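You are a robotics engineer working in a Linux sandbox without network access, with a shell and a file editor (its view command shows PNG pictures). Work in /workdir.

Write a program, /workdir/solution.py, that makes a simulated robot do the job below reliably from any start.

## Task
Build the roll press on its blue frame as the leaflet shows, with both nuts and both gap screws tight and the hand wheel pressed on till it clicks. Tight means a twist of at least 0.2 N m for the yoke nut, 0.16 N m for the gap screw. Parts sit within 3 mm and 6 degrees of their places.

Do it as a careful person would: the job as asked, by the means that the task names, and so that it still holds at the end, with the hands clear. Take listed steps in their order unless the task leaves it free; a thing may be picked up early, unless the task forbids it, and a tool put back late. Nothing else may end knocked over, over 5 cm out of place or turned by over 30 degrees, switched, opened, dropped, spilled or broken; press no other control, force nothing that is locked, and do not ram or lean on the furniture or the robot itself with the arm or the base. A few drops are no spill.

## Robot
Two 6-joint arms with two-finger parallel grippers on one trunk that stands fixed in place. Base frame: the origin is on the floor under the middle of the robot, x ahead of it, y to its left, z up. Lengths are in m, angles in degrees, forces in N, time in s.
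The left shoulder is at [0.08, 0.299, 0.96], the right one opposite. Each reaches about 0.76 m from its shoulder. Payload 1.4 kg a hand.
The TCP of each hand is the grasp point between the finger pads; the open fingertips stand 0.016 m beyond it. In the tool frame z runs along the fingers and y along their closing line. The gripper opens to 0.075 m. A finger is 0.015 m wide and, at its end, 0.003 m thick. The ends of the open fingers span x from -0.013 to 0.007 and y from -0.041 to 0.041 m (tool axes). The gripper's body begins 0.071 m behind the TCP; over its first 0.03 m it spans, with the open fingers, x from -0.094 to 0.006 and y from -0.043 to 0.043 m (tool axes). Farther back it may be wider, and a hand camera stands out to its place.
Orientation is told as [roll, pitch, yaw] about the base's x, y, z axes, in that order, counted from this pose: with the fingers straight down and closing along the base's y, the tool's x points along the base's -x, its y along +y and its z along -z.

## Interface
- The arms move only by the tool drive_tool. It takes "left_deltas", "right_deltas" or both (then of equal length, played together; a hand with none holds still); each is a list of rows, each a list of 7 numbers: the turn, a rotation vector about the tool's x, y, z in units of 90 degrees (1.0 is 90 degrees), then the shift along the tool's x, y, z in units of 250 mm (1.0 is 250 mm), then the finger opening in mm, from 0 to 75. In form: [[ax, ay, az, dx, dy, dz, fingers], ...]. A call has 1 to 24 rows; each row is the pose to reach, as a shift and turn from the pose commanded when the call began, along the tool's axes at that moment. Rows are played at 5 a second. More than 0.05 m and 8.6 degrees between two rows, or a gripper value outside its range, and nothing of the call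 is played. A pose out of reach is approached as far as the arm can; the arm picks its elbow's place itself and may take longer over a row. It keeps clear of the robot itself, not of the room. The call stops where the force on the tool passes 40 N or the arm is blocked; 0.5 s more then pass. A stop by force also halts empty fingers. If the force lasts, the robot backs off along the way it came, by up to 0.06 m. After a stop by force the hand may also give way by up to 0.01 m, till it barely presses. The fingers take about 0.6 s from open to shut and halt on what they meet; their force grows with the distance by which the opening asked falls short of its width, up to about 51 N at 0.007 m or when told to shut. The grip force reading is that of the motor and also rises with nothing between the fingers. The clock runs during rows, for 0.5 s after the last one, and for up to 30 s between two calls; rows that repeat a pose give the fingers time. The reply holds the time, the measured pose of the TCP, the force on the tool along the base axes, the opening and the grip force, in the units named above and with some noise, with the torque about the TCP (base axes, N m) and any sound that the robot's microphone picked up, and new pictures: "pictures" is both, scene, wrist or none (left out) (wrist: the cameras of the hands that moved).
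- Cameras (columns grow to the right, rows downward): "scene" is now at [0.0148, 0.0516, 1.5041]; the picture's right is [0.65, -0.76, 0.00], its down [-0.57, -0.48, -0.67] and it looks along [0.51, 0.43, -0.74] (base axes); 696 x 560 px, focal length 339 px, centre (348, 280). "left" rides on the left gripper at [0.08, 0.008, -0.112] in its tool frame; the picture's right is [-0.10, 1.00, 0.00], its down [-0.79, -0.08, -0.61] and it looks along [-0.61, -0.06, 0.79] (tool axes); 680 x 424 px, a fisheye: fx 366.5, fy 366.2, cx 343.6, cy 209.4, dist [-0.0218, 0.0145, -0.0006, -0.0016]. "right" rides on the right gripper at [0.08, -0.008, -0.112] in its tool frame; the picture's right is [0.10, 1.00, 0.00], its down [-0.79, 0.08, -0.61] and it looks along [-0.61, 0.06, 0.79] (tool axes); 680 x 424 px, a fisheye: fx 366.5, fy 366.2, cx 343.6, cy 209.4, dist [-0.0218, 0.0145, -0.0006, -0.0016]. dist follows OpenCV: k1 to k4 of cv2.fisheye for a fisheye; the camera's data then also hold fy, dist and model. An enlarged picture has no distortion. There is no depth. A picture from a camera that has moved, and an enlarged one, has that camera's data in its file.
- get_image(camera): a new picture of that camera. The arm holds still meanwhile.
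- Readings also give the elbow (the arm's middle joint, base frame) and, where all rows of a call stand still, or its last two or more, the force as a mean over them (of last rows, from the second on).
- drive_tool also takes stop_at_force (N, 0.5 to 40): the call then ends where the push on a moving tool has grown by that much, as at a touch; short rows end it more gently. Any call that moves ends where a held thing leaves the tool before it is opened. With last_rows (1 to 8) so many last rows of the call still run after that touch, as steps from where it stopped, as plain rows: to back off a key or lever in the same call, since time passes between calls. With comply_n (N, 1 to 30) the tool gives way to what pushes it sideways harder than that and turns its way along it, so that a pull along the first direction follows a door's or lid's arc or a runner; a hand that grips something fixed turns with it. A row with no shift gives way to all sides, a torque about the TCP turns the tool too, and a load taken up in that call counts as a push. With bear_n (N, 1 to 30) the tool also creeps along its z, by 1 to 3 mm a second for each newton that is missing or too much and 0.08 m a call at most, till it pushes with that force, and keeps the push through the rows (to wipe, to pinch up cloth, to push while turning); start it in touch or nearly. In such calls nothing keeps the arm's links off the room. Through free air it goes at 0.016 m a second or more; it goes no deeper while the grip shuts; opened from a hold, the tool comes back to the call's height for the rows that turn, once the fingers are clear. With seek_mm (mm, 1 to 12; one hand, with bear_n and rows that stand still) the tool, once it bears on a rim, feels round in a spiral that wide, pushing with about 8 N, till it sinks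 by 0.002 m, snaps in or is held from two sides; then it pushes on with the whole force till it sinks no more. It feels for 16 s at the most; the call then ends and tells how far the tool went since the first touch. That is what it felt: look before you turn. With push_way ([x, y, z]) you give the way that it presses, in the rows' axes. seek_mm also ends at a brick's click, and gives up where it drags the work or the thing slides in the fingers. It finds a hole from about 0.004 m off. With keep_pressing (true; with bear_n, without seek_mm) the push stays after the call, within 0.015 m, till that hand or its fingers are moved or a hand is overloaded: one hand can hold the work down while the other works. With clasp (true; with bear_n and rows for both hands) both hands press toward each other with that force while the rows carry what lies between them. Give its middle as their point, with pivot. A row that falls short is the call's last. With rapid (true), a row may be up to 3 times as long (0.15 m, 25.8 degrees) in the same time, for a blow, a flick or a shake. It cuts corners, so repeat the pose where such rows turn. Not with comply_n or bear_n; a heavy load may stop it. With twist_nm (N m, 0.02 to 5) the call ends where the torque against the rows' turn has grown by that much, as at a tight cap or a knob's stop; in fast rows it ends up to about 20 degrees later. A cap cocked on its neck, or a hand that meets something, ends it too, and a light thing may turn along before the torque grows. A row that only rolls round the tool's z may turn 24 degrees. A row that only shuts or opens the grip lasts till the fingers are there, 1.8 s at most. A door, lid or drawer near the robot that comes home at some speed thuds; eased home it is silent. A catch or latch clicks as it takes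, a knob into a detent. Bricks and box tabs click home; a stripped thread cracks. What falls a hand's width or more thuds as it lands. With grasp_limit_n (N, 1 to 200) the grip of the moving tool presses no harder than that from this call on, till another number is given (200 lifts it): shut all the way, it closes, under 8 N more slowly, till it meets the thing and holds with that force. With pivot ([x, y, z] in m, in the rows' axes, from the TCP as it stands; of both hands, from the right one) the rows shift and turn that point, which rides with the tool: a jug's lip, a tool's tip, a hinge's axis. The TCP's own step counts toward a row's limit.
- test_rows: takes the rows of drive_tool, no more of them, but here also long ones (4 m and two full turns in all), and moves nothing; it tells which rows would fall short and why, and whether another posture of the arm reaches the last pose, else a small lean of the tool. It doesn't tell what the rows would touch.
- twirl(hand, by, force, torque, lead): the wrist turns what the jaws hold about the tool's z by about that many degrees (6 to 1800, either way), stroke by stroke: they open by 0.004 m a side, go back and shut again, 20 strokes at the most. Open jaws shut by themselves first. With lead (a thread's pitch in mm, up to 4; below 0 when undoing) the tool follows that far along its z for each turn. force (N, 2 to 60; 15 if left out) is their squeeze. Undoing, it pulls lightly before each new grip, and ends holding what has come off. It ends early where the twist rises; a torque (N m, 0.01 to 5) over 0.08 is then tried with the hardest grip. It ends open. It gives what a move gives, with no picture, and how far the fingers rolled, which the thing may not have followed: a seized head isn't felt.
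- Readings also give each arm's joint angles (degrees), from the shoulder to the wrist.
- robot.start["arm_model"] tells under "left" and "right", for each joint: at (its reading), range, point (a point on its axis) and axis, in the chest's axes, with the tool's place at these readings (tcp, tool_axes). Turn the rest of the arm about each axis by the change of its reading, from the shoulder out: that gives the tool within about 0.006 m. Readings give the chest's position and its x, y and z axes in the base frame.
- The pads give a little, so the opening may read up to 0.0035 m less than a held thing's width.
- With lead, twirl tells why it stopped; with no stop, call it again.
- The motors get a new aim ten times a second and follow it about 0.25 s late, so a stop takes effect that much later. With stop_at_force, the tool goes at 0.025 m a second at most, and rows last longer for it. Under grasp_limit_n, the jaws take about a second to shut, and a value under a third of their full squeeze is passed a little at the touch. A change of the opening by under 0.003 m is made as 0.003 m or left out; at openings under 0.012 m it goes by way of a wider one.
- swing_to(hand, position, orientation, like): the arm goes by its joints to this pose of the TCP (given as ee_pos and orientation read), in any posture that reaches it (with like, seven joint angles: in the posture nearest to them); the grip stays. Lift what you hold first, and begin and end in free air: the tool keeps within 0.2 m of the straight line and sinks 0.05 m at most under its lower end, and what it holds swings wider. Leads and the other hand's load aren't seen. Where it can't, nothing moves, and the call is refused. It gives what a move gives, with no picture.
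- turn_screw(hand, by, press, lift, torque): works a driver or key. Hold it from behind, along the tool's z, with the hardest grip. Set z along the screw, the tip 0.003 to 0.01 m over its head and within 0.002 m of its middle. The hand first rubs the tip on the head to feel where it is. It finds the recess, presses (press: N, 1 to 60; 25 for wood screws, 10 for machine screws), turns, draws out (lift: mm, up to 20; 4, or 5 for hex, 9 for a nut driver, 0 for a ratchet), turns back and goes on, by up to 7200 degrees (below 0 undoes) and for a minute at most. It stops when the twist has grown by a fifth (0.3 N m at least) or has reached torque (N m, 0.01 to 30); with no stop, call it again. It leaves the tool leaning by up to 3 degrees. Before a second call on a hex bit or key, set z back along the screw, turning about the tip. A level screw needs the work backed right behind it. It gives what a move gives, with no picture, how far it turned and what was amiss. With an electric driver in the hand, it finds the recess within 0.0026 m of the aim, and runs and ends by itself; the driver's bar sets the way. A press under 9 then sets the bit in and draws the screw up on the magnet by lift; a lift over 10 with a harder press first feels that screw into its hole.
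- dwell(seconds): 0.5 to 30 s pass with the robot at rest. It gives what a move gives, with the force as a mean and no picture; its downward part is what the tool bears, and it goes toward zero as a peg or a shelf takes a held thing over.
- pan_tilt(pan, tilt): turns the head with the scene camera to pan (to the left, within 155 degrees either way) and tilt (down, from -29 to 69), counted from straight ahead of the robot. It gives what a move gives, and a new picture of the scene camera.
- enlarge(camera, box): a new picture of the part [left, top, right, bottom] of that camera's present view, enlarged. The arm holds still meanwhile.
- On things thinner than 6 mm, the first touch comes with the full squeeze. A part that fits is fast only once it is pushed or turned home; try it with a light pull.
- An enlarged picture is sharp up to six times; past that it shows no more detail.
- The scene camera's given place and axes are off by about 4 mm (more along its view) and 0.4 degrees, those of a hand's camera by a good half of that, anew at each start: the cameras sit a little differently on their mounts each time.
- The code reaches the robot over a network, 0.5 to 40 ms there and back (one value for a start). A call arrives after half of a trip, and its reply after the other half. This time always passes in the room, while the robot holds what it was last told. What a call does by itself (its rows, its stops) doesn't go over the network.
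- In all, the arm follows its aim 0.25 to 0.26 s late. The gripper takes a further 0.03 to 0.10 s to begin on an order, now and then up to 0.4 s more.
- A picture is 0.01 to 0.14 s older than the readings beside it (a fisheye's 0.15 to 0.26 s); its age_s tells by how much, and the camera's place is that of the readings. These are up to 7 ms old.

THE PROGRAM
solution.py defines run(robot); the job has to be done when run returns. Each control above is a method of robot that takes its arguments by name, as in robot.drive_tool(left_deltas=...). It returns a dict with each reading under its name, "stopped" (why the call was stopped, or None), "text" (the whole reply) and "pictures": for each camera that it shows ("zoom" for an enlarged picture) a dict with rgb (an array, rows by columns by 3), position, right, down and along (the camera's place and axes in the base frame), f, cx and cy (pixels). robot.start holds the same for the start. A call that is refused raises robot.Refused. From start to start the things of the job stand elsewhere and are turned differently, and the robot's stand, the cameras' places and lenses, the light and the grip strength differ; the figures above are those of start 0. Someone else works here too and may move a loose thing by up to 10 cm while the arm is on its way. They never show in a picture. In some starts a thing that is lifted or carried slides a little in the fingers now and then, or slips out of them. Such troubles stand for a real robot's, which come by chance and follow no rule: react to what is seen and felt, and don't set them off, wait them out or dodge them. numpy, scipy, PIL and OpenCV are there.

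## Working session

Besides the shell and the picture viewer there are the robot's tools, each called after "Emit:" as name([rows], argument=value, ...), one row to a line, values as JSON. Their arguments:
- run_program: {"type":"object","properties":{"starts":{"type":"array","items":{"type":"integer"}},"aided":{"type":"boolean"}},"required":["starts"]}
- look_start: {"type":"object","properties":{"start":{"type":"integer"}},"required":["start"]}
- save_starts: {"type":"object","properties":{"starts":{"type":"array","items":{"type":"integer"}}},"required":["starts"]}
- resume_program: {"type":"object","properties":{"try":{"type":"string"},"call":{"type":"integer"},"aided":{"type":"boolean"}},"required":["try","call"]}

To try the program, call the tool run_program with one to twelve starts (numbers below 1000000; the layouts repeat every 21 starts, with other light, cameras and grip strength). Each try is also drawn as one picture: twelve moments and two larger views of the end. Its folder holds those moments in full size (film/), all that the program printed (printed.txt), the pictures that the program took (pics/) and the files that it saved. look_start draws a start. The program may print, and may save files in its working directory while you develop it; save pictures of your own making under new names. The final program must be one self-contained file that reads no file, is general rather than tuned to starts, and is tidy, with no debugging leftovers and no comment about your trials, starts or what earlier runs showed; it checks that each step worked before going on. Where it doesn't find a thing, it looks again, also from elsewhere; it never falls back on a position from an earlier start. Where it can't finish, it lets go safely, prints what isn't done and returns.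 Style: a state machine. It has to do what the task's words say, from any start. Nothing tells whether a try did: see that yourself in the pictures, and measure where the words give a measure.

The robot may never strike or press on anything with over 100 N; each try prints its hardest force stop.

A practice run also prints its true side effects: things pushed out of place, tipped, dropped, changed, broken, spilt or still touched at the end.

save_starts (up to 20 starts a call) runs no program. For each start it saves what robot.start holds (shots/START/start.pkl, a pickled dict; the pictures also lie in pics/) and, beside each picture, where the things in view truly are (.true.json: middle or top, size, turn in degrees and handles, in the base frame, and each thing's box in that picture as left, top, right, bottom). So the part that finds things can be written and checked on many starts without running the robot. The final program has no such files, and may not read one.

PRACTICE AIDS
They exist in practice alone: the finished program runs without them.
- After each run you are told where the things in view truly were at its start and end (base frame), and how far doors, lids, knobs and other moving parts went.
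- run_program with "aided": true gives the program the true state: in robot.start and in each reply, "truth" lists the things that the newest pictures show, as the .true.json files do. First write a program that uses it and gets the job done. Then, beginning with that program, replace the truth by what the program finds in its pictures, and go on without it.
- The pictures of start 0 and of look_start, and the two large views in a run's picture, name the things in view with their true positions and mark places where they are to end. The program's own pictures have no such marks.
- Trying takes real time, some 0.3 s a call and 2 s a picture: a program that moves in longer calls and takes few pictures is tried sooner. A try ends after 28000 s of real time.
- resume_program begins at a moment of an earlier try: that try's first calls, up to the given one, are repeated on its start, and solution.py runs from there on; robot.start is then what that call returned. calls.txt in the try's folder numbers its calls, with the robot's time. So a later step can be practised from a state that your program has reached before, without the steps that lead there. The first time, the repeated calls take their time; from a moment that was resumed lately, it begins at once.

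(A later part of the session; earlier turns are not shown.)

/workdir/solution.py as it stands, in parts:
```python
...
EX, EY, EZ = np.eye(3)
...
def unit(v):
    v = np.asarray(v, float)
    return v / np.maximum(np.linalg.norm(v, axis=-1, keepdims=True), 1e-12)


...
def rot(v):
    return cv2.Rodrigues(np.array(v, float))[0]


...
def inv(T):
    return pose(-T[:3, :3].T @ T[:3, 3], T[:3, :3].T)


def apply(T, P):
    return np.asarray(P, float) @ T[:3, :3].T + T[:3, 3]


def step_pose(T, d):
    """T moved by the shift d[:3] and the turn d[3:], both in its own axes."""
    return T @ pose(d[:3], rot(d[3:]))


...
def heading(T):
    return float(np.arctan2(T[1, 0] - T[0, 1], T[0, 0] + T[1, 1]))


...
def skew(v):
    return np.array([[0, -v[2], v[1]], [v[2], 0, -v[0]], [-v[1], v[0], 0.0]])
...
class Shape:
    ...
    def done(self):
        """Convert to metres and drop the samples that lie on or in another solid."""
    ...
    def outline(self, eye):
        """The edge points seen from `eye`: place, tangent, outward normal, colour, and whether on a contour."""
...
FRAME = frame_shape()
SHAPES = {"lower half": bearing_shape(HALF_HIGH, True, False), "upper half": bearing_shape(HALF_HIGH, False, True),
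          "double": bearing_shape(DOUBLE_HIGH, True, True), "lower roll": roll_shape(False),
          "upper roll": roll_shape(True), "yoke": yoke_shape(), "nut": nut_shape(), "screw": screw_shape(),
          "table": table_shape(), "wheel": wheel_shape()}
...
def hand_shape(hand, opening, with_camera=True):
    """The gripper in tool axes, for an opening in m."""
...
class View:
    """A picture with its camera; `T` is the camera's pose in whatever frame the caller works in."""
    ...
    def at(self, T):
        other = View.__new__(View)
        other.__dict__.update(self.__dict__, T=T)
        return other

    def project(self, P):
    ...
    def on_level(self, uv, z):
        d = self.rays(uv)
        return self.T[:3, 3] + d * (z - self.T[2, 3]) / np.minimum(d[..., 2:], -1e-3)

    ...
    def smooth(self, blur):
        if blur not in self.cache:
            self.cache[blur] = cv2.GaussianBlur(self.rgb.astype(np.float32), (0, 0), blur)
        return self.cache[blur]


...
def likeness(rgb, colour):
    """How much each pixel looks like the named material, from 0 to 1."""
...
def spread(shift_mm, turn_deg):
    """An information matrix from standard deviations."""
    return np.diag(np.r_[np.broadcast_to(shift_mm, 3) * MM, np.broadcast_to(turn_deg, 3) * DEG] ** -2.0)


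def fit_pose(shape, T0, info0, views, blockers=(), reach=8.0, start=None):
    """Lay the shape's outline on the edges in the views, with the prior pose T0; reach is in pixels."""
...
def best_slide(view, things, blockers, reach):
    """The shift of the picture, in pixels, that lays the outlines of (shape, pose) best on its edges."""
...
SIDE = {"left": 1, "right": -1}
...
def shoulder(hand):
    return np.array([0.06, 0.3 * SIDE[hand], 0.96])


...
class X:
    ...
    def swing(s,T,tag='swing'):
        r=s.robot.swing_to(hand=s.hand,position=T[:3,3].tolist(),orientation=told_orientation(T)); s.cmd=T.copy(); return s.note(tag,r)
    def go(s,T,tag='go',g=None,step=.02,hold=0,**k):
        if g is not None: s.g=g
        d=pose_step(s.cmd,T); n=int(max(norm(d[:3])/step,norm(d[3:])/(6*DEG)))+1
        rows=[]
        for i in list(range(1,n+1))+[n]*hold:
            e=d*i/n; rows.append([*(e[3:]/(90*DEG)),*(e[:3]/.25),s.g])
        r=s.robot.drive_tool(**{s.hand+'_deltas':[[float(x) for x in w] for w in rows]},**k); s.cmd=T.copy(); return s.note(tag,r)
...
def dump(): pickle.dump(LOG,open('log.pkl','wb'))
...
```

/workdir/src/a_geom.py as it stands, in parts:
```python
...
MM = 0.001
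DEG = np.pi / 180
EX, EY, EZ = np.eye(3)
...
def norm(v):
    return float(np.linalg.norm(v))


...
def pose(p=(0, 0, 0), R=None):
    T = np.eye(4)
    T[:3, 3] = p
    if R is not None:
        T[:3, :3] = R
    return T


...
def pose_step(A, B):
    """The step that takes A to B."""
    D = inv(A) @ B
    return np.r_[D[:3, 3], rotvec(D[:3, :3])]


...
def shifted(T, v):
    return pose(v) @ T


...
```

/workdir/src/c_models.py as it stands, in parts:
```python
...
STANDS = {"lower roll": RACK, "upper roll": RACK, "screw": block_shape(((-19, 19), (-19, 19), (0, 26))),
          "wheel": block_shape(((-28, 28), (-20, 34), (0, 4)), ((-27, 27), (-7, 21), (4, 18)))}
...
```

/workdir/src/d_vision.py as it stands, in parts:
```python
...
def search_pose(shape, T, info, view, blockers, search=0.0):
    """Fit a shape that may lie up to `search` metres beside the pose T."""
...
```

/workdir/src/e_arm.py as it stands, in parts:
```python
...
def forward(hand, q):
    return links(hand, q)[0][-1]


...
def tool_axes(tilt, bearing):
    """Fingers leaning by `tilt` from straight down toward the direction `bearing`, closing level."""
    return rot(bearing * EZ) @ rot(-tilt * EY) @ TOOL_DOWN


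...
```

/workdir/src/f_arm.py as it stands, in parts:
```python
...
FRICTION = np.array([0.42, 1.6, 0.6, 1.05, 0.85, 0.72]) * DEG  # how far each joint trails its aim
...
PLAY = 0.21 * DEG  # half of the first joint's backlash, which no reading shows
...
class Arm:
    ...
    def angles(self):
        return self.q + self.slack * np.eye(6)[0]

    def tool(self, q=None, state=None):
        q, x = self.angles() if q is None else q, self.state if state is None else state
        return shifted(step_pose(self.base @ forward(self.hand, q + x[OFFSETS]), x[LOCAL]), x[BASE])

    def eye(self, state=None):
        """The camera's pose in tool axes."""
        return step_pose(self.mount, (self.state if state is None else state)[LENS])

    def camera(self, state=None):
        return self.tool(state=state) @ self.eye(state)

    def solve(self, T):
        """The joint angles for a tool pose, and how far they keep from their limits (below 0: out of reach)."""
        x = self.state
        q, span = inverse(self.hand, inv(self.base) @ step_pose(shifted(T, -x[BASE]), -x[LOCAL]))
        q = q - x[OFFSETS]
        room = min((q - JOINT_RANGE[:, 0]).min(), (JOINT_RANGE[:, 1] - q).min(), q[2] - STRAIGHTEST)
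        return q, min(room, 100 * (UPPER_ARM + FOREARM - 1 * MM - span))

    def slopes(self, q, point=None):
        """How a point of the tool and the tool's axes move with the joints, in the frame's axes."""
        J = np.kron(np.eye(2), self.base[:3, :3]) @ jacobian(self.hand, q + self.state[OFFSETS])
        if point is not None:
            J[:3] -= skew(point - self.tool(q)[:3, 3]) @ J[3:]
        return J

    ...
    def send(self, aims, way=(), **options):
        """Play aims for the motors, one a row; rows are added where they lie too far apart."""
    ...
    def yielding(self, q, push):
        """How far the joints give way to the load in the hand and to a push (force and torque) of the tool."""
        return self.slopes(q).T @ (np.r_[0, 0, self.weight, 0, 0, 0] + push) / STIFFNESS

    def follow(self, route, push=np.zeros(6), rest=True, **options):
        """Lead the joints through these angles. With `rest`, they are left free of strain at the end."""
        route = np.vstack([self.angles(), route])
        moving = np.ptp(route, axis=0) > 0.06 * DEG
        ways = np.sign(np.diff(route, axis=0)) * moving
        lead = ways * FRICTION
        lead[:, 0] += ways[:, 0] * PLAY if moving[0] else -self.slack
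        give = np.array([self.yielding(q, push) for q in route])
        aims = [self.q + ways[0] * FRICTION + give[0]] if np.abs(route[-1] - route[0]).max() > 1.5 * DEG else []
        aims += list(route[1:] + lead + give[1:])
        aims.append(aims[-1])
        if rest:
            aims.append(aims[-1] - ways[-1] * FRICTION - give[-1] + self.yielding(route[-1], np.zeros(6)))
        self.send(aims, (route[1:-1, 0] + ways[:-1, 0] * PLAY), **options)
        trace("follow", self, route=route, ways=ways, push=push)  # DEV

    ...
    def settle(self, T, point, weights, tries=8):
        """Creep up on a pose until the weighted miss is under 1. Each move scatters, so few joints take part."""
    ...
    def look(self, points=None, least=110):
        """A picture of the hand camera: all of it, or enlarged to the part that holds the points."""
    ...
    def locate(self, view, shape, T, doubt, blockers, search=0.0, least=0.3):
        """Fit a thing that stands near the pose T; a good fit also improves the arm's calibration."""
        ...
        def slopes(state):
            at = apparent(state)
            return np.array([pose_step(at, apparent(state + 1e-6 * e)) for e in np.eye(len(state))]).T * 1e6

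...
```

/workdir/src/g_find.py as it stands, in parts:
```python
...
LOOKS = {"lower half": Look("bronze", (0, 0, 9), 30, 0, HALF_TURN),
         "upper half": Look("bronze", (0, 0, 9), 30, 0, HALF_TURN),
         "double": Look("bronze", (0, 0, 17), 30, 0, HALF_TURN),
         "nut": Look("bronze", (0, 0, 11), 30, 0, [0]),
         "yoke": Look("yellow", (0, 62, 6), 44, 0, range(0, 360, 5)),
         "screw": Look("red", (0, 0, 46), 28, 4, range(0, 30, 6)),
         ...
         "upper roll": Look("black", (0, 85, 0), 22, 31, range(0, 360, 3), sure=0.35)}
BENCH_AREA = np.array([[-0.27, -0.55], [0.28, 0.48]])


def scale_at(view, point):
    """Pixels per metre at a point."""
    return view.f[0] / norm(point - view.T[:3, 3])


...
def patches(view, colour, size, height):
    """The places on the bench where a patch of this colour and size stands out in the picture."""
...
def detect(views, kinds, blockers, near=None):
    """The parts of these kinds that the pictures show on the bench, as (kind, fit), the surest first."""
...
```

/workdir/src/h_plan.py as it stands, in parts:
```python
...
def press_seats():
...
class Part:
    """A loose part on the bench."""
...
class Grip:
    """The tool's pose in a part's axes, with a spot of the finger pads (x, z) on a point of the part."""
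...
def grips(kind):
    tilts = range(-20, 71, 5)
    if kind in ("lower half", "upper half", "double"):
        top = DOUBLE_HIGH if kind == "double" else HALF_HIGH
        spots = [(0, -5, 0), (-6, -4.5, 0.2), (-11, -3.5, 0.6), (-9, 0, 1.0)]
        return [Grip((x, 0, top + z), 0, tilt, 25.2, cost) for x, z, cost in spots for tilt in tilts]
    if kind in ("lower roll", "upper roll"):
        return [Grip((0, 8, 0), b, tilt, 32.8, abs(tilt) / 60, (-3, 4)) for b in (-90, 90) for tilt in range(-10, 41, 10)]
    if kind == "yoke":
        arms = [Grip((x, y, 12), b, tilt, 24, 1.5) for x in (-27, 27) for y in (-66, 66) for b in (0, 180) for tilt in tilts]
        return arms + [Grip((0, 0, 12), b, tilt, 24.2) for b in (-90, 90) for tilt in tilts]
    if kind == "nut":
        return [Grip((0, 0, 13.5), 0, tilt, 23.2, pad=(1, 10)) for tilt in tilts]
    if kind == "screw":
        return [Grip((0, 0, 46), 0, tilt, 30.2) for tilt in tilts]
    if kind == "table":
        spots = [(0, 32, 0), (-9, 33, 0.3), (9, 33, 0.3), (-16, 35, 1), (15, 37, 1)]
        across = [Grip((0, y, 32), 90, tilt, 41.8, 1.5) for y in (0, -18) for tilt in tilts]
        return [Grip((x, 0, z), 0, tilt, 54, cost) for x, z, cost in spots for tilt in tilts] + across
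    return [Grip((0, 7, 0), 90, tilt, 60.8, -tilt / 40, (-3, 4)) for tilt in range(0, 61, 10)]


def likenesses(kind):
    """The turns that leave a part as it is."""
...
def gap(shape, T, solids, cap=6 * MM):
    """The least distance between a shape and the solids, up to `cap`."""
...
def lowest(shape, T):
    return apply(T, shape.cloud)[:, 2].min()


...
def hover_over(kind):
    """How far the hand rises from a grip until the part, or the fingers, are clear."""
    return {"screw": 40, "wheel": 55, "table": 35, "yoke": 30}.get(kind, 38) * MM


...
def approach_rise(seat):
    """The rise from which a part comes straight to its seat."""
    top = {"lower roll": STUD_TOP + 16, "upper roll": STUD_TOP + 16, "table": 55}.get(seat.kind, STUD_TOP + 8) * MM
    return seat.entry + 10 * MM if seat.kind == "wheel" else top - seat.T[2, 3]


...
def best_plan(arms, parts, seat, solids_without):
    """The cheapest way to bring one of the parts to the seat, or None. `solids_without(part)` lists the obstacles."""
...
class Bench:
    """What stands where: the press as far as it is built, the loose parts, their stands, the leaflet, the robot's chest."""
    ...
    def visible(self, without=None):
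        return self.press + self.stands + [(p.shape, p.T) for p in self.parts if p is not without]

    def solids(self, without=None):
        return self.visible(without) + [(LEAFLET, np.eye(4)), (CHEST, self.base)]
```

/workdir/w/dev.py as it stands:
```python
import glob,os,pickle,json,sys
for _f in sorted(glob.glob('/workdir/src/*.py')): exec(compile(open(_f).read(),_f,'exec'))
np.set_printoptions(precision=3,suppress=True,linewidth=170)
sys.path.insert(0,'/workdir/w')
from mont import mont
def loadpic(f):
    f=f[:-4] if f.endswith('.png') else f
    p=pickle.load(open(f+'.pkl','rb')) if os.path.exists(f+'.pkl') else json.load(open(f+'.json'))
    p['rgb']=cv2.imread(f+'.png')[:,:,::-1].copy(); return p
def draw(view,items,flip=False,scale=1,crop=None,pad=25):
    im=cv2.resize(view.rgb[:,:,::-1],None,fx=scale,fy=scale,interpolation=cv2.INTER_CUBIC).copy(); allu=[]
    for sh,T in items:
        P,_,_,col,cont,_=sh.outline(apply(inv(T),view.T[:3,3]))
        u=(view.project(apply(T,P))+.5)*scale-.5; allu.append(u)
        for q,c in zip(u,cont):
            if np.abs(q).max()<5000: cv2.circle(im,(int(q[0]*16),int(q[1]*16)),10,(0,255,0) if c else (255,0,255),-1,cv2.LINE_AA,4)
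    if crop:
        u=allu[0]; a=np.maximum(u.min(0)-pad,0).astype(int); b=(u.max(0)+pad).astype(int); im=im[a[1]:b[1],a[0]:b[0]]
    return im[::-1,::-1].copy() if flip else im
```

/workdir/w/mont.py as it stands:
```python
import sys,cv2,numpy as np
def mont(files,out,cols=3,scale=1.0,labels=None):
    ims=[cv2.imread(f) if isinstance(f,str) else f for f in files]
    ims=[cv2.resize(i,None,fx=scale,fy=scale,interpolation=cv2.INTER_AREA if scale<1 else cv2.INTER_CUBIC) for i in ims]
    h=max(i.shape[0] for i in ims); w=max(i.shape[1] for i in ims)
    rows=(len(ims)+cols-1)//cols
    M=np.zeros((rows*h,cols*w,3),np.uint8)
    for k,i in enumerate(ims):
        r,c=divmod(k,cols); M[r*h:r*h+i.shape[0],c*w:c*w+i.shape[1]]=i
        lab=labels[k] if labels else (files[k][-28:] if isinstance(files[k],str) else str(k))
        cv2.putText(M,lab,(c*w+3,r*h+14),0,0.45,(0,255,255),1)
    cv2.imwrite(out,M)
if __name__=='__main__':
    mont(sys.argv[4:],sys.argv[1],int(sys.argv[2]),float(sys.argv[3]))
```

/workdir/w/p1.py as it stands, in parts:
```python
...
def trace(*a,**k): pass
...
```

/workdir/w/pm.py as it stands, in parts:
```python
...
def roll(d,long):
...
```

```bash
cd /workdir
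python3 - <<'EOF'
s=open('/workdir/src/f_arm.py').read()
old=s[s.index('        route = np.vstack([self.angles(), route])'):s.index('        trace("follow"')]
new='''        route = np.vstack([self.angles(), route])
        steps = np.diff(route, axis=0)
        ways = np.sign(steps) * (np.abs(steps) > 0.01 * DEG) * (np.ptp(route, axis=0) > 0.06 * DEG)
        motors = route[1:] + ways * PLAY * np.eye(6)[0]
        aims = [q + way * FRICTION + self.yielding(q, push) for q, way in zip(motors, ways)]
        if len(aims) > 1:
            aims.insert(0, aims[0] - steps[0])
        aims.append(aims[-1])
        if rest:
            aims.append(motors[-1] + self.yielding(motors[-1], np.zeros(6)))
        self.send(aims, motors[:-1, 0], **options)
'''
s=s.replace(old,new)
open('/workdir/src/f_arm.py','w').write(s)
s=open('/workdir/src/h_plan.py').read()
s=s.replace('''    return [Grip((0, 7, 0), 90, tilt, 60.8, -tilt / 40, (-3, 4)) for tilt in range(0, 61, 10)]''','''    return [Grip((0, 7, 0), b, tilt, 60.8, 1.5 - b * tilt / 3600, (-3, 4)) for b in (-90, 90) for tilt in range(0, 51, 10)]''')
s+='''

def ascent(arm, q, bodies, height):
    """The joint angles on the way up from q until everything in the hand is above `height`."""
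    route = [q]
    while len(route) < 30 and min(lowest(shape, arm.tool(route[-1]) @ place) for shape, place in bodies) < height:
        q, room = arm.solve(shifted(arm.tool(route[-1]), 10 * MM * EZ))
        route.append(q if room > 8 * DEG else route[-1] - 1 * DEG * np.eye(6)[1])
    return route


def paced(arm, route, stride=32 * MM):
    """The route in even steps, one a row, with a gentle start and end."""
    poses = [arm.tool(q) for q in route]
    steps = [pose_step(a, b) for a, b in zip(poses, poses[1:])]
    along = np.cumsum([0] + [max(norm(s[:3]) / stride, norm(s[3:]) / (6.5 * DEG), 1e-6) for s in steps])
    pace = np.ones(int(along[-1] + 2.3))
    pace[[0, -1]] = 0.35
    marks = np.cumsum(pace) / pace.sum() * along[-1]
    return np.array([np.interp(marks, along, joint) for joint in np.transpose(route)]).T


def passage(arm, goal, bodies, solids):
    """The lowest route to the joint angles `goal` that keeps the bodies in the hand clear of the solids."""
    def room(q):
        T = arm.tool(q)
        return min(min(gap(shape, T @ place, solids, 20 * MM), lowest(shape, T @ place)) for shape, place in bodies)

    start = arm.angles()
    near = norm((arm.tool(goal) - arm.tool())[:2, 3]) < 50 * MM
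    routes = []
    for height in np.array([0] * near + [80, 110, 140, 170, 200, 240]) * MM:
        up, down = ascent(arm, start, bodies, height), ascent(arm, goal, bodies, height)
        across = np.linspace(up[-1], down[-1], 3 + int(np.abs(up[-1] - down[-1]).max() / (2 * DEG)))
        route = up + list(across[1:-1]) + down[::-1]
        least = min(room(q) for q in across)
        routes.append((least, route))
        if least >= (min(room(start), room(goal)) - 1 * MM if height == 0 else 15 * MM):
            return paced(arm, route)
    return paced(arm, max(routes, key=lambda r: r[0])[1])


def viewpoint(arm, target, tilt, bearing, distance):
    """The tool's pose from which the hand camera looks straight at the target."""
    R = tool_axes(tilt, bearing)
    return pose(target - R @ (arm.mount[:3, 3] + distance * arm.mount[:3, 2]), R)
'''
open('/workdir/src/h_plan.py','w').write(s)
EOF
python3 - <<'EOF'
exec(open('/workdir/w/dev.py').read())
for q in ([-80,25,100,55,90,0],[-80,10,95,60,90,0],[-80,0,95,70,90,0],[-80,5,90,65,90,0]):
    T=forward('left',np.array(q)*DEG); print(q,T[:3,3],T[:3,2])
EOF
```

```text
[-80, 25, 100, 55, 90, 0] [0.116 0.618 0.868] [ 0.  0. -1.]
[-80, 10, 95, 60, 90, 0] [0.119 0.633 0.971] [ 0.045  0.255 -0.966]
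[-80, 0, 95, 70, 90, 0] [0.11  0.585 1.019] [ 0.045  0.255 -0.966]
[-80, 5, 90, 65, 90, 0] [0.118 0.628 1.021] [ 0.059  0.337 -0.94 ]
```

```bash
cd /workdir && cat >> src/g_find.py <<'EOF'


def enlarged(robot, wide, points):
    """The part of the scene camera's picture that holds the points, posed as `wide` is; None if they are outside."""
    uv = wide.project(points)
    low, high = np.maximum(uv.min(0), 0), np.minimum(uv.max(0), wide.extent)
    if (high - low).min() < 30:
        return None
    view = View(robot.enlarge(camera="scene", box=np.r_[low, high].astype(int).tolist())["pictures"]["zoom"])
    return view.at(wide.T @ inv(wide.told) @ view.told)


def around(point, radius, heights=(0, 0.06)):
    """The corners of a box about a point."""
    radius = np.broadcast_to(radius, 2)
    return np.array([point + (i * radius[0], j * radius[1], z) for i in (-1, 1) for j in (-1, 1) for z in heights])


def find_frame(robot, wide):
    """The blue frame's pose in the robot's base frame, with its front toward the robot; None if it is not in view."""
    mask = cv2.morphologyEx((likeness(wide.smooth(0.7), "blue") > 0.5).astype(np.uint8), cv2.MORPH_CLOSE, np.ones((3, 3)))
    _, _, stats, centres = cv2.connectedComponentsWithStats(mask)
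    for blob in 1 + np.argsort(-stats[1:, cv2.CC_STAT_AREA]):
        spot = wide.on_level(centres[blob], BENCH_HEIGHT + 0.025) - 0.025 * EZ
        if norm(spot[:2]) > 1.1 or stats[blob, cv2.CC_STAT_AREA] / scale_at(wide, spot) ** 2 < 0.008:
            continue
        view = enlarged(robot, wide, around(spot, 0.14, (0, 0.1)))
        if view is None:
            continue
        scale, tries = scale_at(view, spot), []
        for yaw in np.arctan2(spot[1], spot[0]) + np.arange(-88, 90, 4) * DEG:
            T = pose(spot, rot(yaw * EZ))
            shift, merit = best_slide(view, [(FRAME, T)], [], 0.04 * scale, 2.5 * MM * scale)
            tries.append((merit, shifted(T, view.on_level(view.project(spot) + shift, spot[2]) - spot)))
        T = max(tries, key=lambda t: t[0])[1]
        fit = fit_pose(FRAME, T, spread(25, (0.4, 0.4, 4)), [view], [], 8 * MM * scale)
        if fit.share > 0.5:
            return fit.T
    return None
EOF
python3 - <<'EOF'
s=open('/workdir/src/g_find.py').read()
s=s.replace('''BENCH_AREA = np.array([[-0.27, -0.55], [0.28, 0.48]])
''','''BENCH_AREA = np.array([[-0.27, -0.55], [0.28, 0.48]])  # where parts are sought, in the frame's axes
BENCH_HEIGHT = 0.74  # of a usual workbench; the fit of the frame tells the true one
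''')
open('/workdir/src/g_find.py','w').write(s)
EOF
cat > src/j_job.py <<'EOF'
# ---------------------------------------------------------------- the job

PARKED = np.array([0, 10, 95, 60, 90, 0]) * DEG
AXLES = {"nut": EZ, "screw": EZ, "lower roll": EY, "upper roll": EY, "wheel": EY}  # what a round part may spin about
LOBES = {"screw": 12, "wheel": 14}


class Trouble(Exception):
    """A step cannot be done."""


def own_turn(kind, R):
    """The turn nearest to R that leaves a part of this kind in its place."""
    if kind in AXLES:
        u = np.roll(AXLES[kind], 1)
        v = np.cross(AXLES[kind], u)
        return pose(R=rot(AXLES[kind] * np.arctan2(v @ R @ u - u @ R @ v, u @ R @ u + v @ R @ v)))
    return max(likenesses(kind), key=lambda turn: np.trace(turn[:3, :3].T @ R))


def tolerance(across, along, turn, line):
    """Weights for a miss: so much across a line, so much along it, and so much of a turn count as 1."""
    weights = np.zeros((6, 6))
    weights[:3, :3] = (np.eye(3) - np.outer(line, line)) / across + np.outer(line, line) / along
    weights[3:, 3:] = np.eye(3) / turn
    return weights


def carried_over(T, doubt):
    """A pose's covariance, given in some axes, in the axes of T as seen from those."""
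    R = T[:3, :3].T
    A = np.block([[R, -R @ skew(T[:3, 3])], [np.zeros((3, 3)), R]])
    return A @ doubt @ A.T


class Job:
    """A state machine: each state is a method that returns the next one."""

    def __init__(self, robot):
        self.robot = robot
        self.arms = [Arm(robot, hand, np.eye(4)) for hand in SIDE]
        self.seats = press_seats()
        self.pan = robot.start["head pan, tilt"][0]
        self.bench = self.wide = self.plan = self.held = self.busy = None
        self.setbacks = 0

    def run(self, state):
        while state:
            checkpoint(self, state)  # DEV
            try:
                state = state()
            except Trouble as trouble:
                print("Stopped:", trouble)
                state = None

    # ---- getting to know the bench

    def parked(self, arm):
        return PARKED + np.eye(6)[0] * (-SIDE[arm.hand] * self.pan - 80) * DEG

    def begin(self):
        for arm in self.arms:
            arm.swing(self.parked(arm))
        for turn in (0, 45, -45, 90, -90):
            self.wide = View(self.robot.pan_tilt(pan=float(np.clip(self.pan + turn, -150, 150)), tilt=54)["pictures"]["scene"])
            frame = find_frame(self.robot, self.wide)
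            if frame is not None:
                break
        else:
            raise Trouble("the blue frame is not to be seen")
        self.bench = Bench(inv(frame))
        self.wide.T = inv(frame) @ self.wide.told
        for arm in self.arms:
            arm.base = self.bench.base
        note("frame", frame[:3, 3], heading(frame) / DEG)  # DEV
        return self.survey

    def blockers(self, without=None, arm=None):
        things = [(shape, T, 0.5 * MM) for shape, T in self.bench.visible(without)]
        if arm is not None:
            things.append((hand_shape(arm.hand, arm.width, False), arm.tool(), 1.5 * MM))
        return things

    def survey(self):
        size = np.diff(BENCH_AREA, axis=0)[0] / (2, 4)
        middles = [np.r_[BENCH_AREA[0] + size * (i + 0.5, j + 0.5), 0] for i in range(2) for j in range(4)]
        views = [enlarged(self.robot, self.wide, around(middle, size / 2 + 0.02, (0, 0.04))) for middle in middles]
        for kind, fit in detect(list(filter(None, views)), list(LOOKS), self.blockers()):
            note("found", kind, fit.T[:3, 3], round(heading(fit.T) / DEG), round(fit.merit, 2))  # DEV
            if sum(p.kind == kind for p in self.bench.parts) < sum(s.kind == kind for s in self.seats):
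                self.bench.add(Part(kind, fit.T))
        return self.calibrate

    def calibrate(self):
        """Each arm that reaches the frame looks at it from three sides."""
        useful = []
        for arm in self.arms:
            toward = -apply(arm.base, shoulder(arm.hand))
            bearing = np.arctan2(toward[1], toward[0])
            poses = [viewpoint(arm, 0.06 * EZ, tilt * DEG, bearing + turn * DEG, distance)
                     for tilt, turn, distance in ((10, 0, 0.36), (25, 35, 0.3), (15, -40, 0.32))]
            if min(arm.solve(T)[1] for T in poses) < 0:
                continue
            for k, T in enumerate(poses):
                self.travel(arm, T)
                search = (0.08, 0.03, 0.02)[k]
                view = arm.look(around(np.zeros(3), 0.1 + search, (0, 0.12)))
                hand = self.blockers(arm=arm)[-1:]
                fit = arm.locate(view, FRAME, np.eye(4), np.zeros((6, 6)), hand, search)
                fit = arm.locate(view, FRAME, np.eye(4), np.zeros((6, 6)), self.blockers(arm=arm)[-1:])
                keep("cal", view, [(FRAME, fit.T)])  # DEV
                if fit.share < 0.4:
                    raise Trouble("a hand camera does not find the frame")
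            useful.append(arm)
        self.arms = useful
        return self.choose

    # ---- moving about

    def travel(self, arm, goal):
        """Take an arm, with what it holds, to a tool pose or to joint angles; the other arm makes room first."""
        if self.busy not in (None, arm):
            self.park()
        self.busy = arm
        if not arm.aim_known:
            arm.swing(arm.q)
        bodies = [(hand_shape(arm.hand, max(arm.opening, arm.width)), np.eye(4))]
        if self.held is not None:
            bodies.append((self.plan.part.shape, arm.eye() @ self.held))
        arm.follow(passage(arm, arm.solve(goal)[0] if goal.ndim == 2 else goal, bodies, self.bench.solids()))

    def park(self):
        if self.busy is not None:
            self.travel(self.busy, self.parked(self.busy))
            self.busy = None

    # ---- taking a part

    def choose(self):
        if not self.seats:
            return self.finish
        seat = self.seats[0]
        parts = [p for p in self.bench.parts if p.kind == seat.kind]
        if not parts:
            raise Trouble(f"no {seat.kind} is to be seen")
        self.plan = best_plan(self.arms, parts, seat, self.bench.solids)
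        if self.plan is None:
            raise Trouble(f"no way to bring the {seat.name}")
        note("plan", seat.name, self.plan.arm.hand, round(self.plan.cost, 1), self.plan.take[:3, 3], self.plan.give[:3, 2], self.plan.release)  # DEV
        return self.pick

    def sight_part(self, arm, part, search):
        """Fit a loose part in a new picture of the hand camera."""
        view = arm.look(around(apply(part.T, part.shape.middle), 0.8 * part.shape.size + search, (-0.02, 0.02)))
        doubt = np.linalg.inv(spread((3, 3, 0.3), (0.3, 10 if part.kind == "wheel" else 0.3, 3)))
        fit = arm.locate(view, part.shape, part.T, doubt, self.blockers(part, arm), search)
        keep("part", view, [(part.shape, fit.T)])  # DEV
        note("part", part.kind, round(fit.share, 2), pose_step(part.T, fit.T) / UNITS)  # DEV
        if fit.share > 0.3:
            part.T = fit.T
        return fit.share > 0.3

    def pick(self):
        plan = self.plan
        arm, part = plan.arm, plan.part
        hover = hover_over(part.kind) * EZ
        arm.opening = plan.grip.wide
        self.travel(arm, shifted(part.T @ plan.take, hover))
        if not self.sight_part(arm, part, 15 * MM):
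            raise Trouble("part not seen")
        above = shifted(part.T @ plan.take, hover)
        if norm((above - arm.tool())[:2, 3]) > 4 * MM:
            arm.go(above)
        arm.go(part.T @ plan.take)
        self.sight_part(arm, part, 3 * MM)
        T = part.T @ plan.take
        arm.settle(T, T[:3, 3], tolerance(1.5 * MM, 1.5 * MM, 2 * DEG, EZ), 4)
        arm.grip(0)
        note("width", arm.width / MM, plan.grip.width / MM)  # DEV
        if abs(arm.width + 1.5 * MM - plan.grip.width) > 3.5 * MM:
            raise Trouble("grip failed")
        off = pose_step(part.T @ plan.take, arm.tool()) * (1, 0, 1, 0, 1, 0)
        self.held = inv(step_pose(plan.take, off) @ arm.eye())
        self.bench.parts.remove(part)
        arm.weight = WEIGHTS.get(part.kind, 0.5)
        arm.go(shifted(arm.tool(), hover))
        return self.carry

    # ---- putting it in

    def held_pose(self):
        return self.plan.arm.camera() @ self.held

    def tool_for(self, rise):
        """The tool's pose that brings the held part to its seat, so far short of it."""
        plan = self.plan
        grip = plan.arm.eye() @ self.held
        return plan.seat.at(rise) @ own_turn(plan.seat.kind, (plan.give @ grip)[:3, :3]) @ inv(grip)

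    def sight_both(self, search):
        """Fit the frame and the held part in one picture."""
        arm, shape = self.plan.arm, self.plan.part.shape
        view = arm.look(around(apply(self.held_pose(), shape.middle), 0.07, (-0.07, 0.03)))
        others = self.blockers(arm=arm)[1:] + [(shape, self.held_pose(), 2 * MM)]
        frame = arm.locate(view, FRAME, np.eye(4), np.zeros((6, 6)), others, search)
        doubt = carried_over(arm.eye() @ self.held, np.linalg.inv(spread(1.5, (0.7, 2, 0.7))))
        fit = search_pose(shape, self.held_pose(), np.linalg.inv(doubt), view, self.blockers(arm=arm), search)
        keep("both", view, [(FRAME, frame.T), (shape, fit.T)])  # DEV
        note("both", round(frame.share, 2), round(fit.share, 2), pose_step(self.held_pose(), fit.T) / UNITS)  # DEV
        if fit.share > 0.3:
            self.held = inv(view.T) @ fit.T

    def rise(self):
        seat = self.plan.seat
        return float((seat.T[:3, 3] - self.held_pose()[:3, 3]) @ seat.way)

    def carry(self):
        arm, seat = self.plan.arm, self.plan.seat
        self.travel(arm, self.tool_for(approach_rise(seat)))
        self.sight_both(8 * MM)
        T = self.tool_for(self.rise())
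        arm.settle(T, seat.at(self.rise())[:3, 3], tolerance(1.2 * MM, 4 * MM, 2 * DEG, seat.way), 3)
        return self.insert

    def insert(self):
        plan = self.plan
        arm, seat = plan.arm, plan.seat
        arm.go(self.tool_for(seat.entry + 5 * MM))
        self.sight_both(0)
        mouth = seat.at(seat.entry)[:3, 3]
        for shift in np.array([0, 0.9, -0.9, 1.8, -1.8]) * MM:
            dive = arm.slopes(arm.angles(), mouth)[:3, 1]
            back = -3.5 * MM * dive / (dive @ seat.way) + shift * EX
            T = shifted(self.tool_for(seat.entry), back)
            if self.rise() < seat.entry + 1.5 * MM:
                arm.go(shifted(T, -2 * MM * seat.way))
            lever = {"yoke": 70, "lower roll": 40, "upper roll": 40}.get(seat.kind, 20)
            arm.settle(T, mouth + back, tolerance(0.45 * MM, 2 * MM, 0.45 / lever, unit(dive)), 10)
            before = arm.angles()
            for depth in (4 * MM, 6 * MM):
                arm.follow([arm.angles() + np.eye(6)[1] * (self.rise() - seat.entry + depth) / (dive @ seat.way)])
                note("dive", (self.rise() - seat.entry) / MM, (arm.angles() - before) / DEG, arm.wrench[:3], self.held_pose()[:3, 3] / MM)  # DEV
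                if self.rise() < seat.entry - 2.5 * MM:
                    return self.lower
        raise Trouble("does not go in")

    def lower(self):
        plan = self.plan
        arm = plan.arm
        arm.go(self.tool_for(plan.release - 1 * MM), stride=6 * MM)
        note("lowered", self.rise() / MM, plan.release / MM, arm.wrench[:3])  # DEV
        self.sight_both(0)  # DEV
        return self.release

    def release(self):
        plan = self.plan
        arm, seat = plan.arm, plan.seat
        T = self.tool_for(approach_rise(seat))
        arm.weight = 0.0
        arm.grip(plan.grip.loose)
        self.held = None
        arm.go(T)
        view = arm.look(around(apply(seat.T, plan.part.shape.middle), 0.06, (-0.03, 0.05)))
        arm.locate(view, FRAME, np.eye(4), np.zeros((6, 6)), self.blockers(arm=arm)[1:] + [(plan.part.shape, seat.T, 1 * MM)])
        fit = fit_pose(plan.part.shape, seat.T, spread((1, 1, 3), 2), [view], self.blockers(arm=arm), 10)
        keep("check", view, [(plan.part.shape, fit.T)])  # DEV
        note("check", seat.name, round(fit.share, 2), pose_step(seat.T, fit.T) / UNITS)  # DEV
        self.bench.press.append((plan.part.shape, seat.T))
        self.seats.remove(seat)
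        return self.choose

    def finish(self):
        self.park()


WEIGHTS = {"lower roll": 2.5, "upper roll": 2.5}


def run(robot):
    if develop(robot):  # DEV
        return  # DEV
    job = Job(robot)
    job.run(job.begin)
EOF
cat > w/devlib.py <<'EOF'
# ---------------------------------------------------------------- development only
import glob, io, os, pickle, time, traceback
UNITS = np.array([MM] * 3 + [DEG] * 3)
np.set_printoptions(precision=2, suppress=True, linewidth=200)
DEV = dict(n=0, pic=0, log=[], t=0.0, robot=None, stop=None)
def note(*a):
    with open("notes.txt", "a") as f:
        print(f"[{DEV['n']} {DEV['t']:.0f}s]", *[round(float(x), 3) if isinstance(x, (float, np.floating)) else x for x in a], file=f)
def trace(tag, arm, **k):
    DEV["log"].append(dict(tag=tag, n=DEV["n"], hand=arm.hand, q=arm.q.copy(), slack=arm.slack, state=arm.state.copy(), wrench=arm.wrench, weight=arm.weight, width=arm.width, **k))
    if tag == "settled": note("  settled", k["tries"], round(k["size"], 2), k["miss"] / UNITS)
    if tag == "locate": note("  locate", round(k["share"], 2), k["step"] / UNITS, "chi", round(k["chi"], 1))
def keep(name, view, items):
    DEV["pic"] += 1
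    base = f"k{DEV['n']:04d}_{name}"
    cv2.imwrite(base + ".jpg", view.rgb[:, :, ::-1], [cv2.IMWRITE_JPEG_QUALITY, 97])
    v = view.at(view.T); v.rgb = None; v.cache = {}
    with open(base + ".pkl", "wb") as f: Saver(f).dump((v, items))
def _names():
    d = {id(v): ("g", k) for k, v in globals().items() if isinstance(v, (type, Shape)) and getattr(v, "__module__", __name__) == __name__}
    d.update({id(v): ("s", k) for k, v in SHAPES.items()}); d.update({id(v): ("t", k) for k, v in STANDS.items()})
    d[id(DEV["robot"])] = ("r", 0); d.pop(id(None), None)
    return d
class Saver(pickle.Pickler):
    def persistent_id(s, o):
        if not hasattr(s, "names"): s.names = _names()
        if isinstance(o, dict) and "pictures" in o and "text" in o: return ("v", {k: v for k, v in o.items() if k != "pictures"})
        return s.names.get(id(o))
class Loader(pickle.Unpickler):
    def persistent_load(s, p):
        return {"g": lambda k: globals()[k], "s": SHAPES.get, "t": STANDS.get, "r": lambda k: DEV["robot"], "v": lambda k: k}[p[0]](p[1])
class Counting:
    def __init__(s, robot): s.r = robot; s.start = robot.start; s.Refused = robot.Refused
    def __getattr__(s, name):
        def call(**k):
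            r = getattr(s.r, name)(**k); DEV["n"] += 1; DEV["t"] = r.get("t", DEV["t"])
            if r.get("stopped"): note("STOPPED", name, r["stopped"])
            for line in r["text"].splitlines():
                if any(w in line.lower() for w in ("sound", "click", "thud", "crack", "heard", "short", "microphone")): note("TEXT", line[:200])
            return r
        return call
def checkpoint(job, state):
    name = state.__name__
    note("==", name, job.seats[0].name if job.seats else "")
    if job.wide is not None: job.wide.cache = {}
    wide = job.wide.rgb if job.wide is not None else None
    if job.wide is not None: job.wide.rgb = None
    lenses = [a.lens.rgb for a in job.arms]
    for a in job.arms: a.lens.rgb = None
    with open(f"c{DEV['n']:04d}_{name}.ck", "wb") as f: Saver(f).dump((job, name, DEV["n"]))
    if job.wide is not None: job.wide.rgb = wide
    pickle.dump(DEV["log"], open("log.pkl", "wb"))
    if STOP and STOP(job, name): raise SystemExit
def develop(robot):
    DEV["robot"] = Counting(robot)
    try:
        if RESUME and robot.start["t"] > 0:
            job, name, DEV["n"] = Loader(open(RESUME, "rb")).load()
            if EXPERIMENT: EXPERIMENT(job)
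            else: job.run(getattr(job, RESUME_STATE or name))
        else:
            job = Job(DEV["robot"]); job.run(job.begin)
    except SystemExit: pass
    except Exception:
        note(traceback.format_exc()); print(traceback.format_exc()[-600:])
    pickle.dump(DEV["log"], open("log.pkl", "wb"))
    return True
RESUME = RESUME_STATE = STOP = EXPERIMENT = None
EOF
cat > w/build.py <<'EOF'
"""build.py [final] | [key=value ...] [x=file]"""
import glob,sys,re
src='\n\n'.join(open(f).read().rstrip('\n')+'\n' for f in sorted(glob.glob('/workdir/src/*.py')))
if sys.argv[1:2]==['final']:
    src=''.join(l for l in src.splitlines(True) if not l.rstrip().endswith('# DEV'))
else:
    src+='\n\n'+open('/workdir/w/devlib.py').read()
    for a in sys.argv[1:]:
        k,v=a.split('=',1)
        if k=='x': src+='\n'+open(v).read()
        elif k=='resume':
            run,n=v.split(':'); f=sorted(glob.glob(f'/workdir/runs/{run}*/c{int(n):04d}_*.ck'),key=__import__('os').path.getmtime)[-1]; src+=f'\nRESUME={f!r}\n'; print(f)
        elif k=='state': src+=f'\nRESUME_STATE={v!r}\n'
        elif k=='stop': src+=f'\nSTOP=lambda job,name: name=="choose" and job.seats and job.seats[0].name=={v!r}\n'
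open('/workdir/solution.py','w').write(src)
compile(src,'solution.py','exec')
EOF
cat > w/dev.py <<'EOF'
import glob,os,pickle,json,sys
for _f in sorted(glob.glob('/workdir/src/*.py'))+['/workdir/w/devlib.py']: exec(compile(open(_f).read(),_f,'exec'))
def note(*a): print(*[round(float(x), 3) if isinstance(x, (float, np.floating)) else x for x in a])
def keep(*a): pass
np.set_printoptions(precision=2,suppress=True,linewidth=170)
sys.path.insert(0,'/workdir/w')
from mont import mont
def loadpic(f):
    f=f[:-4] if f.endswith('.png') else f
    p=pickle.load(open(f+'.pkl','rb')) if os.path.exists(f+'.pkl') else json.load(open(f+'.json'))
    p['rgb']=cv2.imread(f+'.png')[:,:,::-1].copy(); return p
def loadkept(f):
    f=f[:-4]; v,items=Loader(open(f+'.pkl','rb')).load(); v.rgb=cv2.imread(f+'.jpg')[:,:,::-1].copy(); return v,items
def loadck(f): return Loader(open(f,'rb')).load()[0]
def draw(view,items,flip=False,scale=1,crop=None,pad=25):
    im=cv2.resize(view.rgb[:,:,::-1],None,fx=scale,fy=scale,interpolation=cv2.INTER_CUBIC).copy(); allu=[]
    for sh,T in items:
        P,_,_,col,cont,_=sh.outline(apply(inv(T),view.T[:3,3]))
        u=(view.project(apply(T,P))+.5)*scale-.5; allu.append(u)
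        for q,c in zip(u,cont):
            if np.abs(q).max()<5000: cv2.circle(im,(int(q[0]*16),int(q[1]*16)),10,(0,255,0) if c else (255,0,255),-1,cv2.LINE_AA,4)
    if crop:
        u=allu[-1]; a=np.maximum(u.min(0)-pad,0).astype(int); b=(u.max(0)+pad).astype(int); im=im[a[1]:b[1],a[0]:b[0]]
    return im[::-1,::-1].copy() if flip else im
EOF
cat > w/show.py <<'EOF'
"""show.py run pattern[,pattern] [cols] [scale] [crop]"""
exec(open('/workdir/w/dev.py').read())
fs=[f for p in sys.argv[2].split(',') for f in sorted(glob.glob(f'/workdir/runs/{sys.argv[1]}*/k*{p}*.jpg'))]
cols=int(sys.argv[3]) if len(sys.argv)>3 else 4; sc=float(sys.argv[4]) if len(sys.argv)>4 else .6; crop=int(sys.argv[5]) if len(sys.argv)>5 else 0
ims=[]
for f in fs:
    v,items=loadkept(f); im=draw(v,items if crop>=0 else [],v.T[2,3]<.6,2 if crop>0 else 1,crop>0,crop)
    if crop>0: im=cv2.resize(im,None,fx=680/max(im.shape),fy=680/max(im.shape),interpolation=cv2.INTER_AREA)
    ims.append(im)
mont(ims,'/workdir/w/m1.png',cols,sc,[f.split('/')[-2][4:]+' '+f.split('/')[-1][1:-4] for f in fs])
EOF
python3 w/build.py "stop=left nut"
```

```text
(no output)
```

Emit:
run_program(starts=[1])

```text
start 1: the program ran to its end; ended at 5 s after 12 calls; force stops 0; side effects: none; picture: runs/014_start1/film.png
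truly, at the start (base frame, m): lower roll middle [0.434, 0.224, 0.771], turned 15.0 degrees; long-ended upper roll middle [0.506, 0.233, 0.771], turned 15.0 degrees; press yoke middle [0.638, 0.264, 0.746], turned -101.0 degrees; half bearing middle [0.472, 0.091, 0.749], turned -104.0 degrees; double bearing middle [0.465, -0.071, 0.757], turned -78.0 degrees; half bearing middle [0.394, -0.081, 0.749], turned -93.0 degrees; feed table middle [0.732, -0.252, 0.758], turned -81.0 degrees; half bearing middle [0.475, 0.01, 0.749], turned -109.0 degrees; double bearing middle [0.397, -0.028, 0.757], turned -98.0 degrees; half bearing middle [0.456, -0.202, 0.749], turned -96.0 degrees; feed table middle [0.663, -0.248, 0.758], turned -111.0 degrees; yoke nut middle [0.391, -0.188, 0.749], turned -104.0 degrees; gap screw middle [0.565, -0.272, 0.77], turned -87.0 degrees; yoke nut middle [0.427, -0.329, 0.749], turned -60.0 degrees; gap screw middle [0.568, -0.332, 0.77], turned -87.0 degrees; hand wheel middle [0.54, -0.173, 0.776], turned -1.0 degrees
truly, at the end (base frame, m): lower roll middle [0.434, 0.224, 0.771], turned 15.0 degrees; long-ended upper roll middle [0.506, 0.233, 0.771], turned 15.0 degrees; press yoke middle [0.638, 0.264, 0.746], turned -101.0 degrees; half bearing middle [0.472, 0.091, 0.749], turned -104.0 degrees; double bearing middle [0.465, -0.071, 0.757], turned -78.0 degrees; half bearing middle [0.394, -0.081, 0.749], turned -93.0 degrees; feed table middle [0.732, -0.252, 0.758], turned -81.0 degrees; half bearing middle [0.475, 0.01, 0.749], turned -109.0 degrees; double bearing middle [0.397, -0.028, 0.757], turned -98.0 degrees; half bearing middle [0.456, -0.202, 0.749], turned -96.0 degrees; feed table middle [0.663, -0.248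, 0.758], turned -111.0 degrees; yoke nut middle [0.391, -0.188, 0.749], turned -104.0 degrees; gap screw middle [0.565, -0.272, 0.77], turned -87.0 degrees; yoke nut middle [0.427, -0.329, 0.749], turned -60.0 degrees; gap screw middle [0.568, -0.332, 0.77], turned -87.0 degrees; hand wheel middle [0.54, -0.173, 0.776], turned -1.0 degrees
Stopped: no way to bring the left lower half
```

```bash
cd /workdir && cat runs/014_start1/notes.txt; ls runs/014_start1
```

```text
[0 0s] == begin left lower half
[4 4s] frame [0.6  0.01 0.74] 0.184
[4 4s] == survey left lower half
[12 4s] found table [ 0.07 -0.26  0.  ] -21 0.93
[12 4s] found nut [-0.16 -0.34  0.  ] 0 0.9
[12 4s] found nut [-0.2 -0.2  0. ] 0 0.86
[12 4s] found lower half [-0.12  0.08 -0.  ] -14 0.8
[12 4s] found yoke [ 0.05  0.25 -0.  ] -11 0.79
[12 4s] found table [ 0.14 -0.26  0.  ] 9 0.79
[12 4s] found lower half [-0.12  0.   -0.  ] -18 0.77
[12 4s] found double [-0.13 -0.08 -0.  ] 11 0.77
[12 4s] found wheel [-0.05 -0.2   0.04] -1 0.75
[12 4s] found double [-0.19 -0.04 -0.  ] -7 0.72
[12 4s] found upper half [-0.13 -0.21 -0.  ] -7 0.71
[12 4s] found upper half [-0.2  -0.09 -0.  ] -4 0.7
[12 4s] found screw [-0.02 -0.34  0.  ] 3 0.69
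[12 4s] found screw [-0.03 -0.28  0.  ] 3 0.66
[12 4s] == calibrate left lower half
[12 4s] == choose left lower half
c0000_begin.ck
c0004_survey.ck
c0012_calibrate.ck
c0012_choose.ck
calls.txt
film
film.png
log.pkl
notes.txt
pics
printed.txt
solution.py
```

```bash
cd /workdir && ls runs/014_start1/pics && cat > w/t20.py <<'EOF'
exec(open('/workdir/w/dev.py').read())
job=loadck('runs/014_start1/c0012_calibrate.ck')
for arm in job.arms:
    toward = -apply(arm.base, shoulder(arm.hand)); bearing = np.arctan2(toward[1], toward[0]); print(bearing/DEG)
    for tilt, turn, distance in ((10, 0, 0.36), (25, 35, 0.3), (15, -40, 0.32)):
        T=viewpoint(arm, 0.06 * EZ, tilt * DEG, bearing + turn * DEG, distance); q,r=arm.solve(T); print(T[:3,3],q/DEG,r/DEG)
ims=[]
for f in sorted(glob.glob('runs/014_start1/pics/*zoom*.png'))[1:]:
    v=View(loadpic(f)); v.T=job.bench.base@v.told
    im=v.rgb[:,:,::-1].copy()
    for p in patches(v,'black',22*MM,.031): cv2.circle(im,tuple(int(x) for x in v.project(p)),6,(0,0,255),2)
    ims.append(im)
mont(ims[:3:-1]+ims[3::-1],'w/m1.png',4,.55)
EOF
python3 w/t20.py
```

```text
000_left.json
000_left.png
000_right.json
000_right.png
000_scene.json
000_scene.png
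003_scene.json
003_scene.png
004_zoom.json
004_zoom.png
005_zoom.json
005_zoom.png
006_zoom.json
006_zoom.png
007_zoom.json
007_zoom.png
008_zoom.json
008_zoom.png
009_zoom.json
009_zoom.png
010_zoom.json
010_zoom.png
011_zoom.json
011_zoom.png
012_zoom.json
012_zoom.png
-28.19613817760584
[-0.14  0.09  0.21] [26.39 41.53 54.83 73.48 89.98 -1.65] 14.51858245534984
[-0.15 -0.01  0.13] [ 39.41  42.57  71.45  48.02 108.1   43.49] 39.97678199331389
[-0.04  0.14  0.17] [ 16.5   68.29  13.76  88.28  78.55 -50.58] -23.025617682967315
29.999661234616834
[-0.14 -0.1   0.21] [28.44 45.66 47.58 76.46 89.67 -1.71] 11.543545591379237
[-0.05 -0.14  0.13] [ 17.37  50.12  57.95  54.24  71.67 -44.98] 29.188467979598855
[-0.15  0.01  0.17] [ 39.92  61.88  26.34  81.65 101.43  48.75] -2.4256776358188286
```

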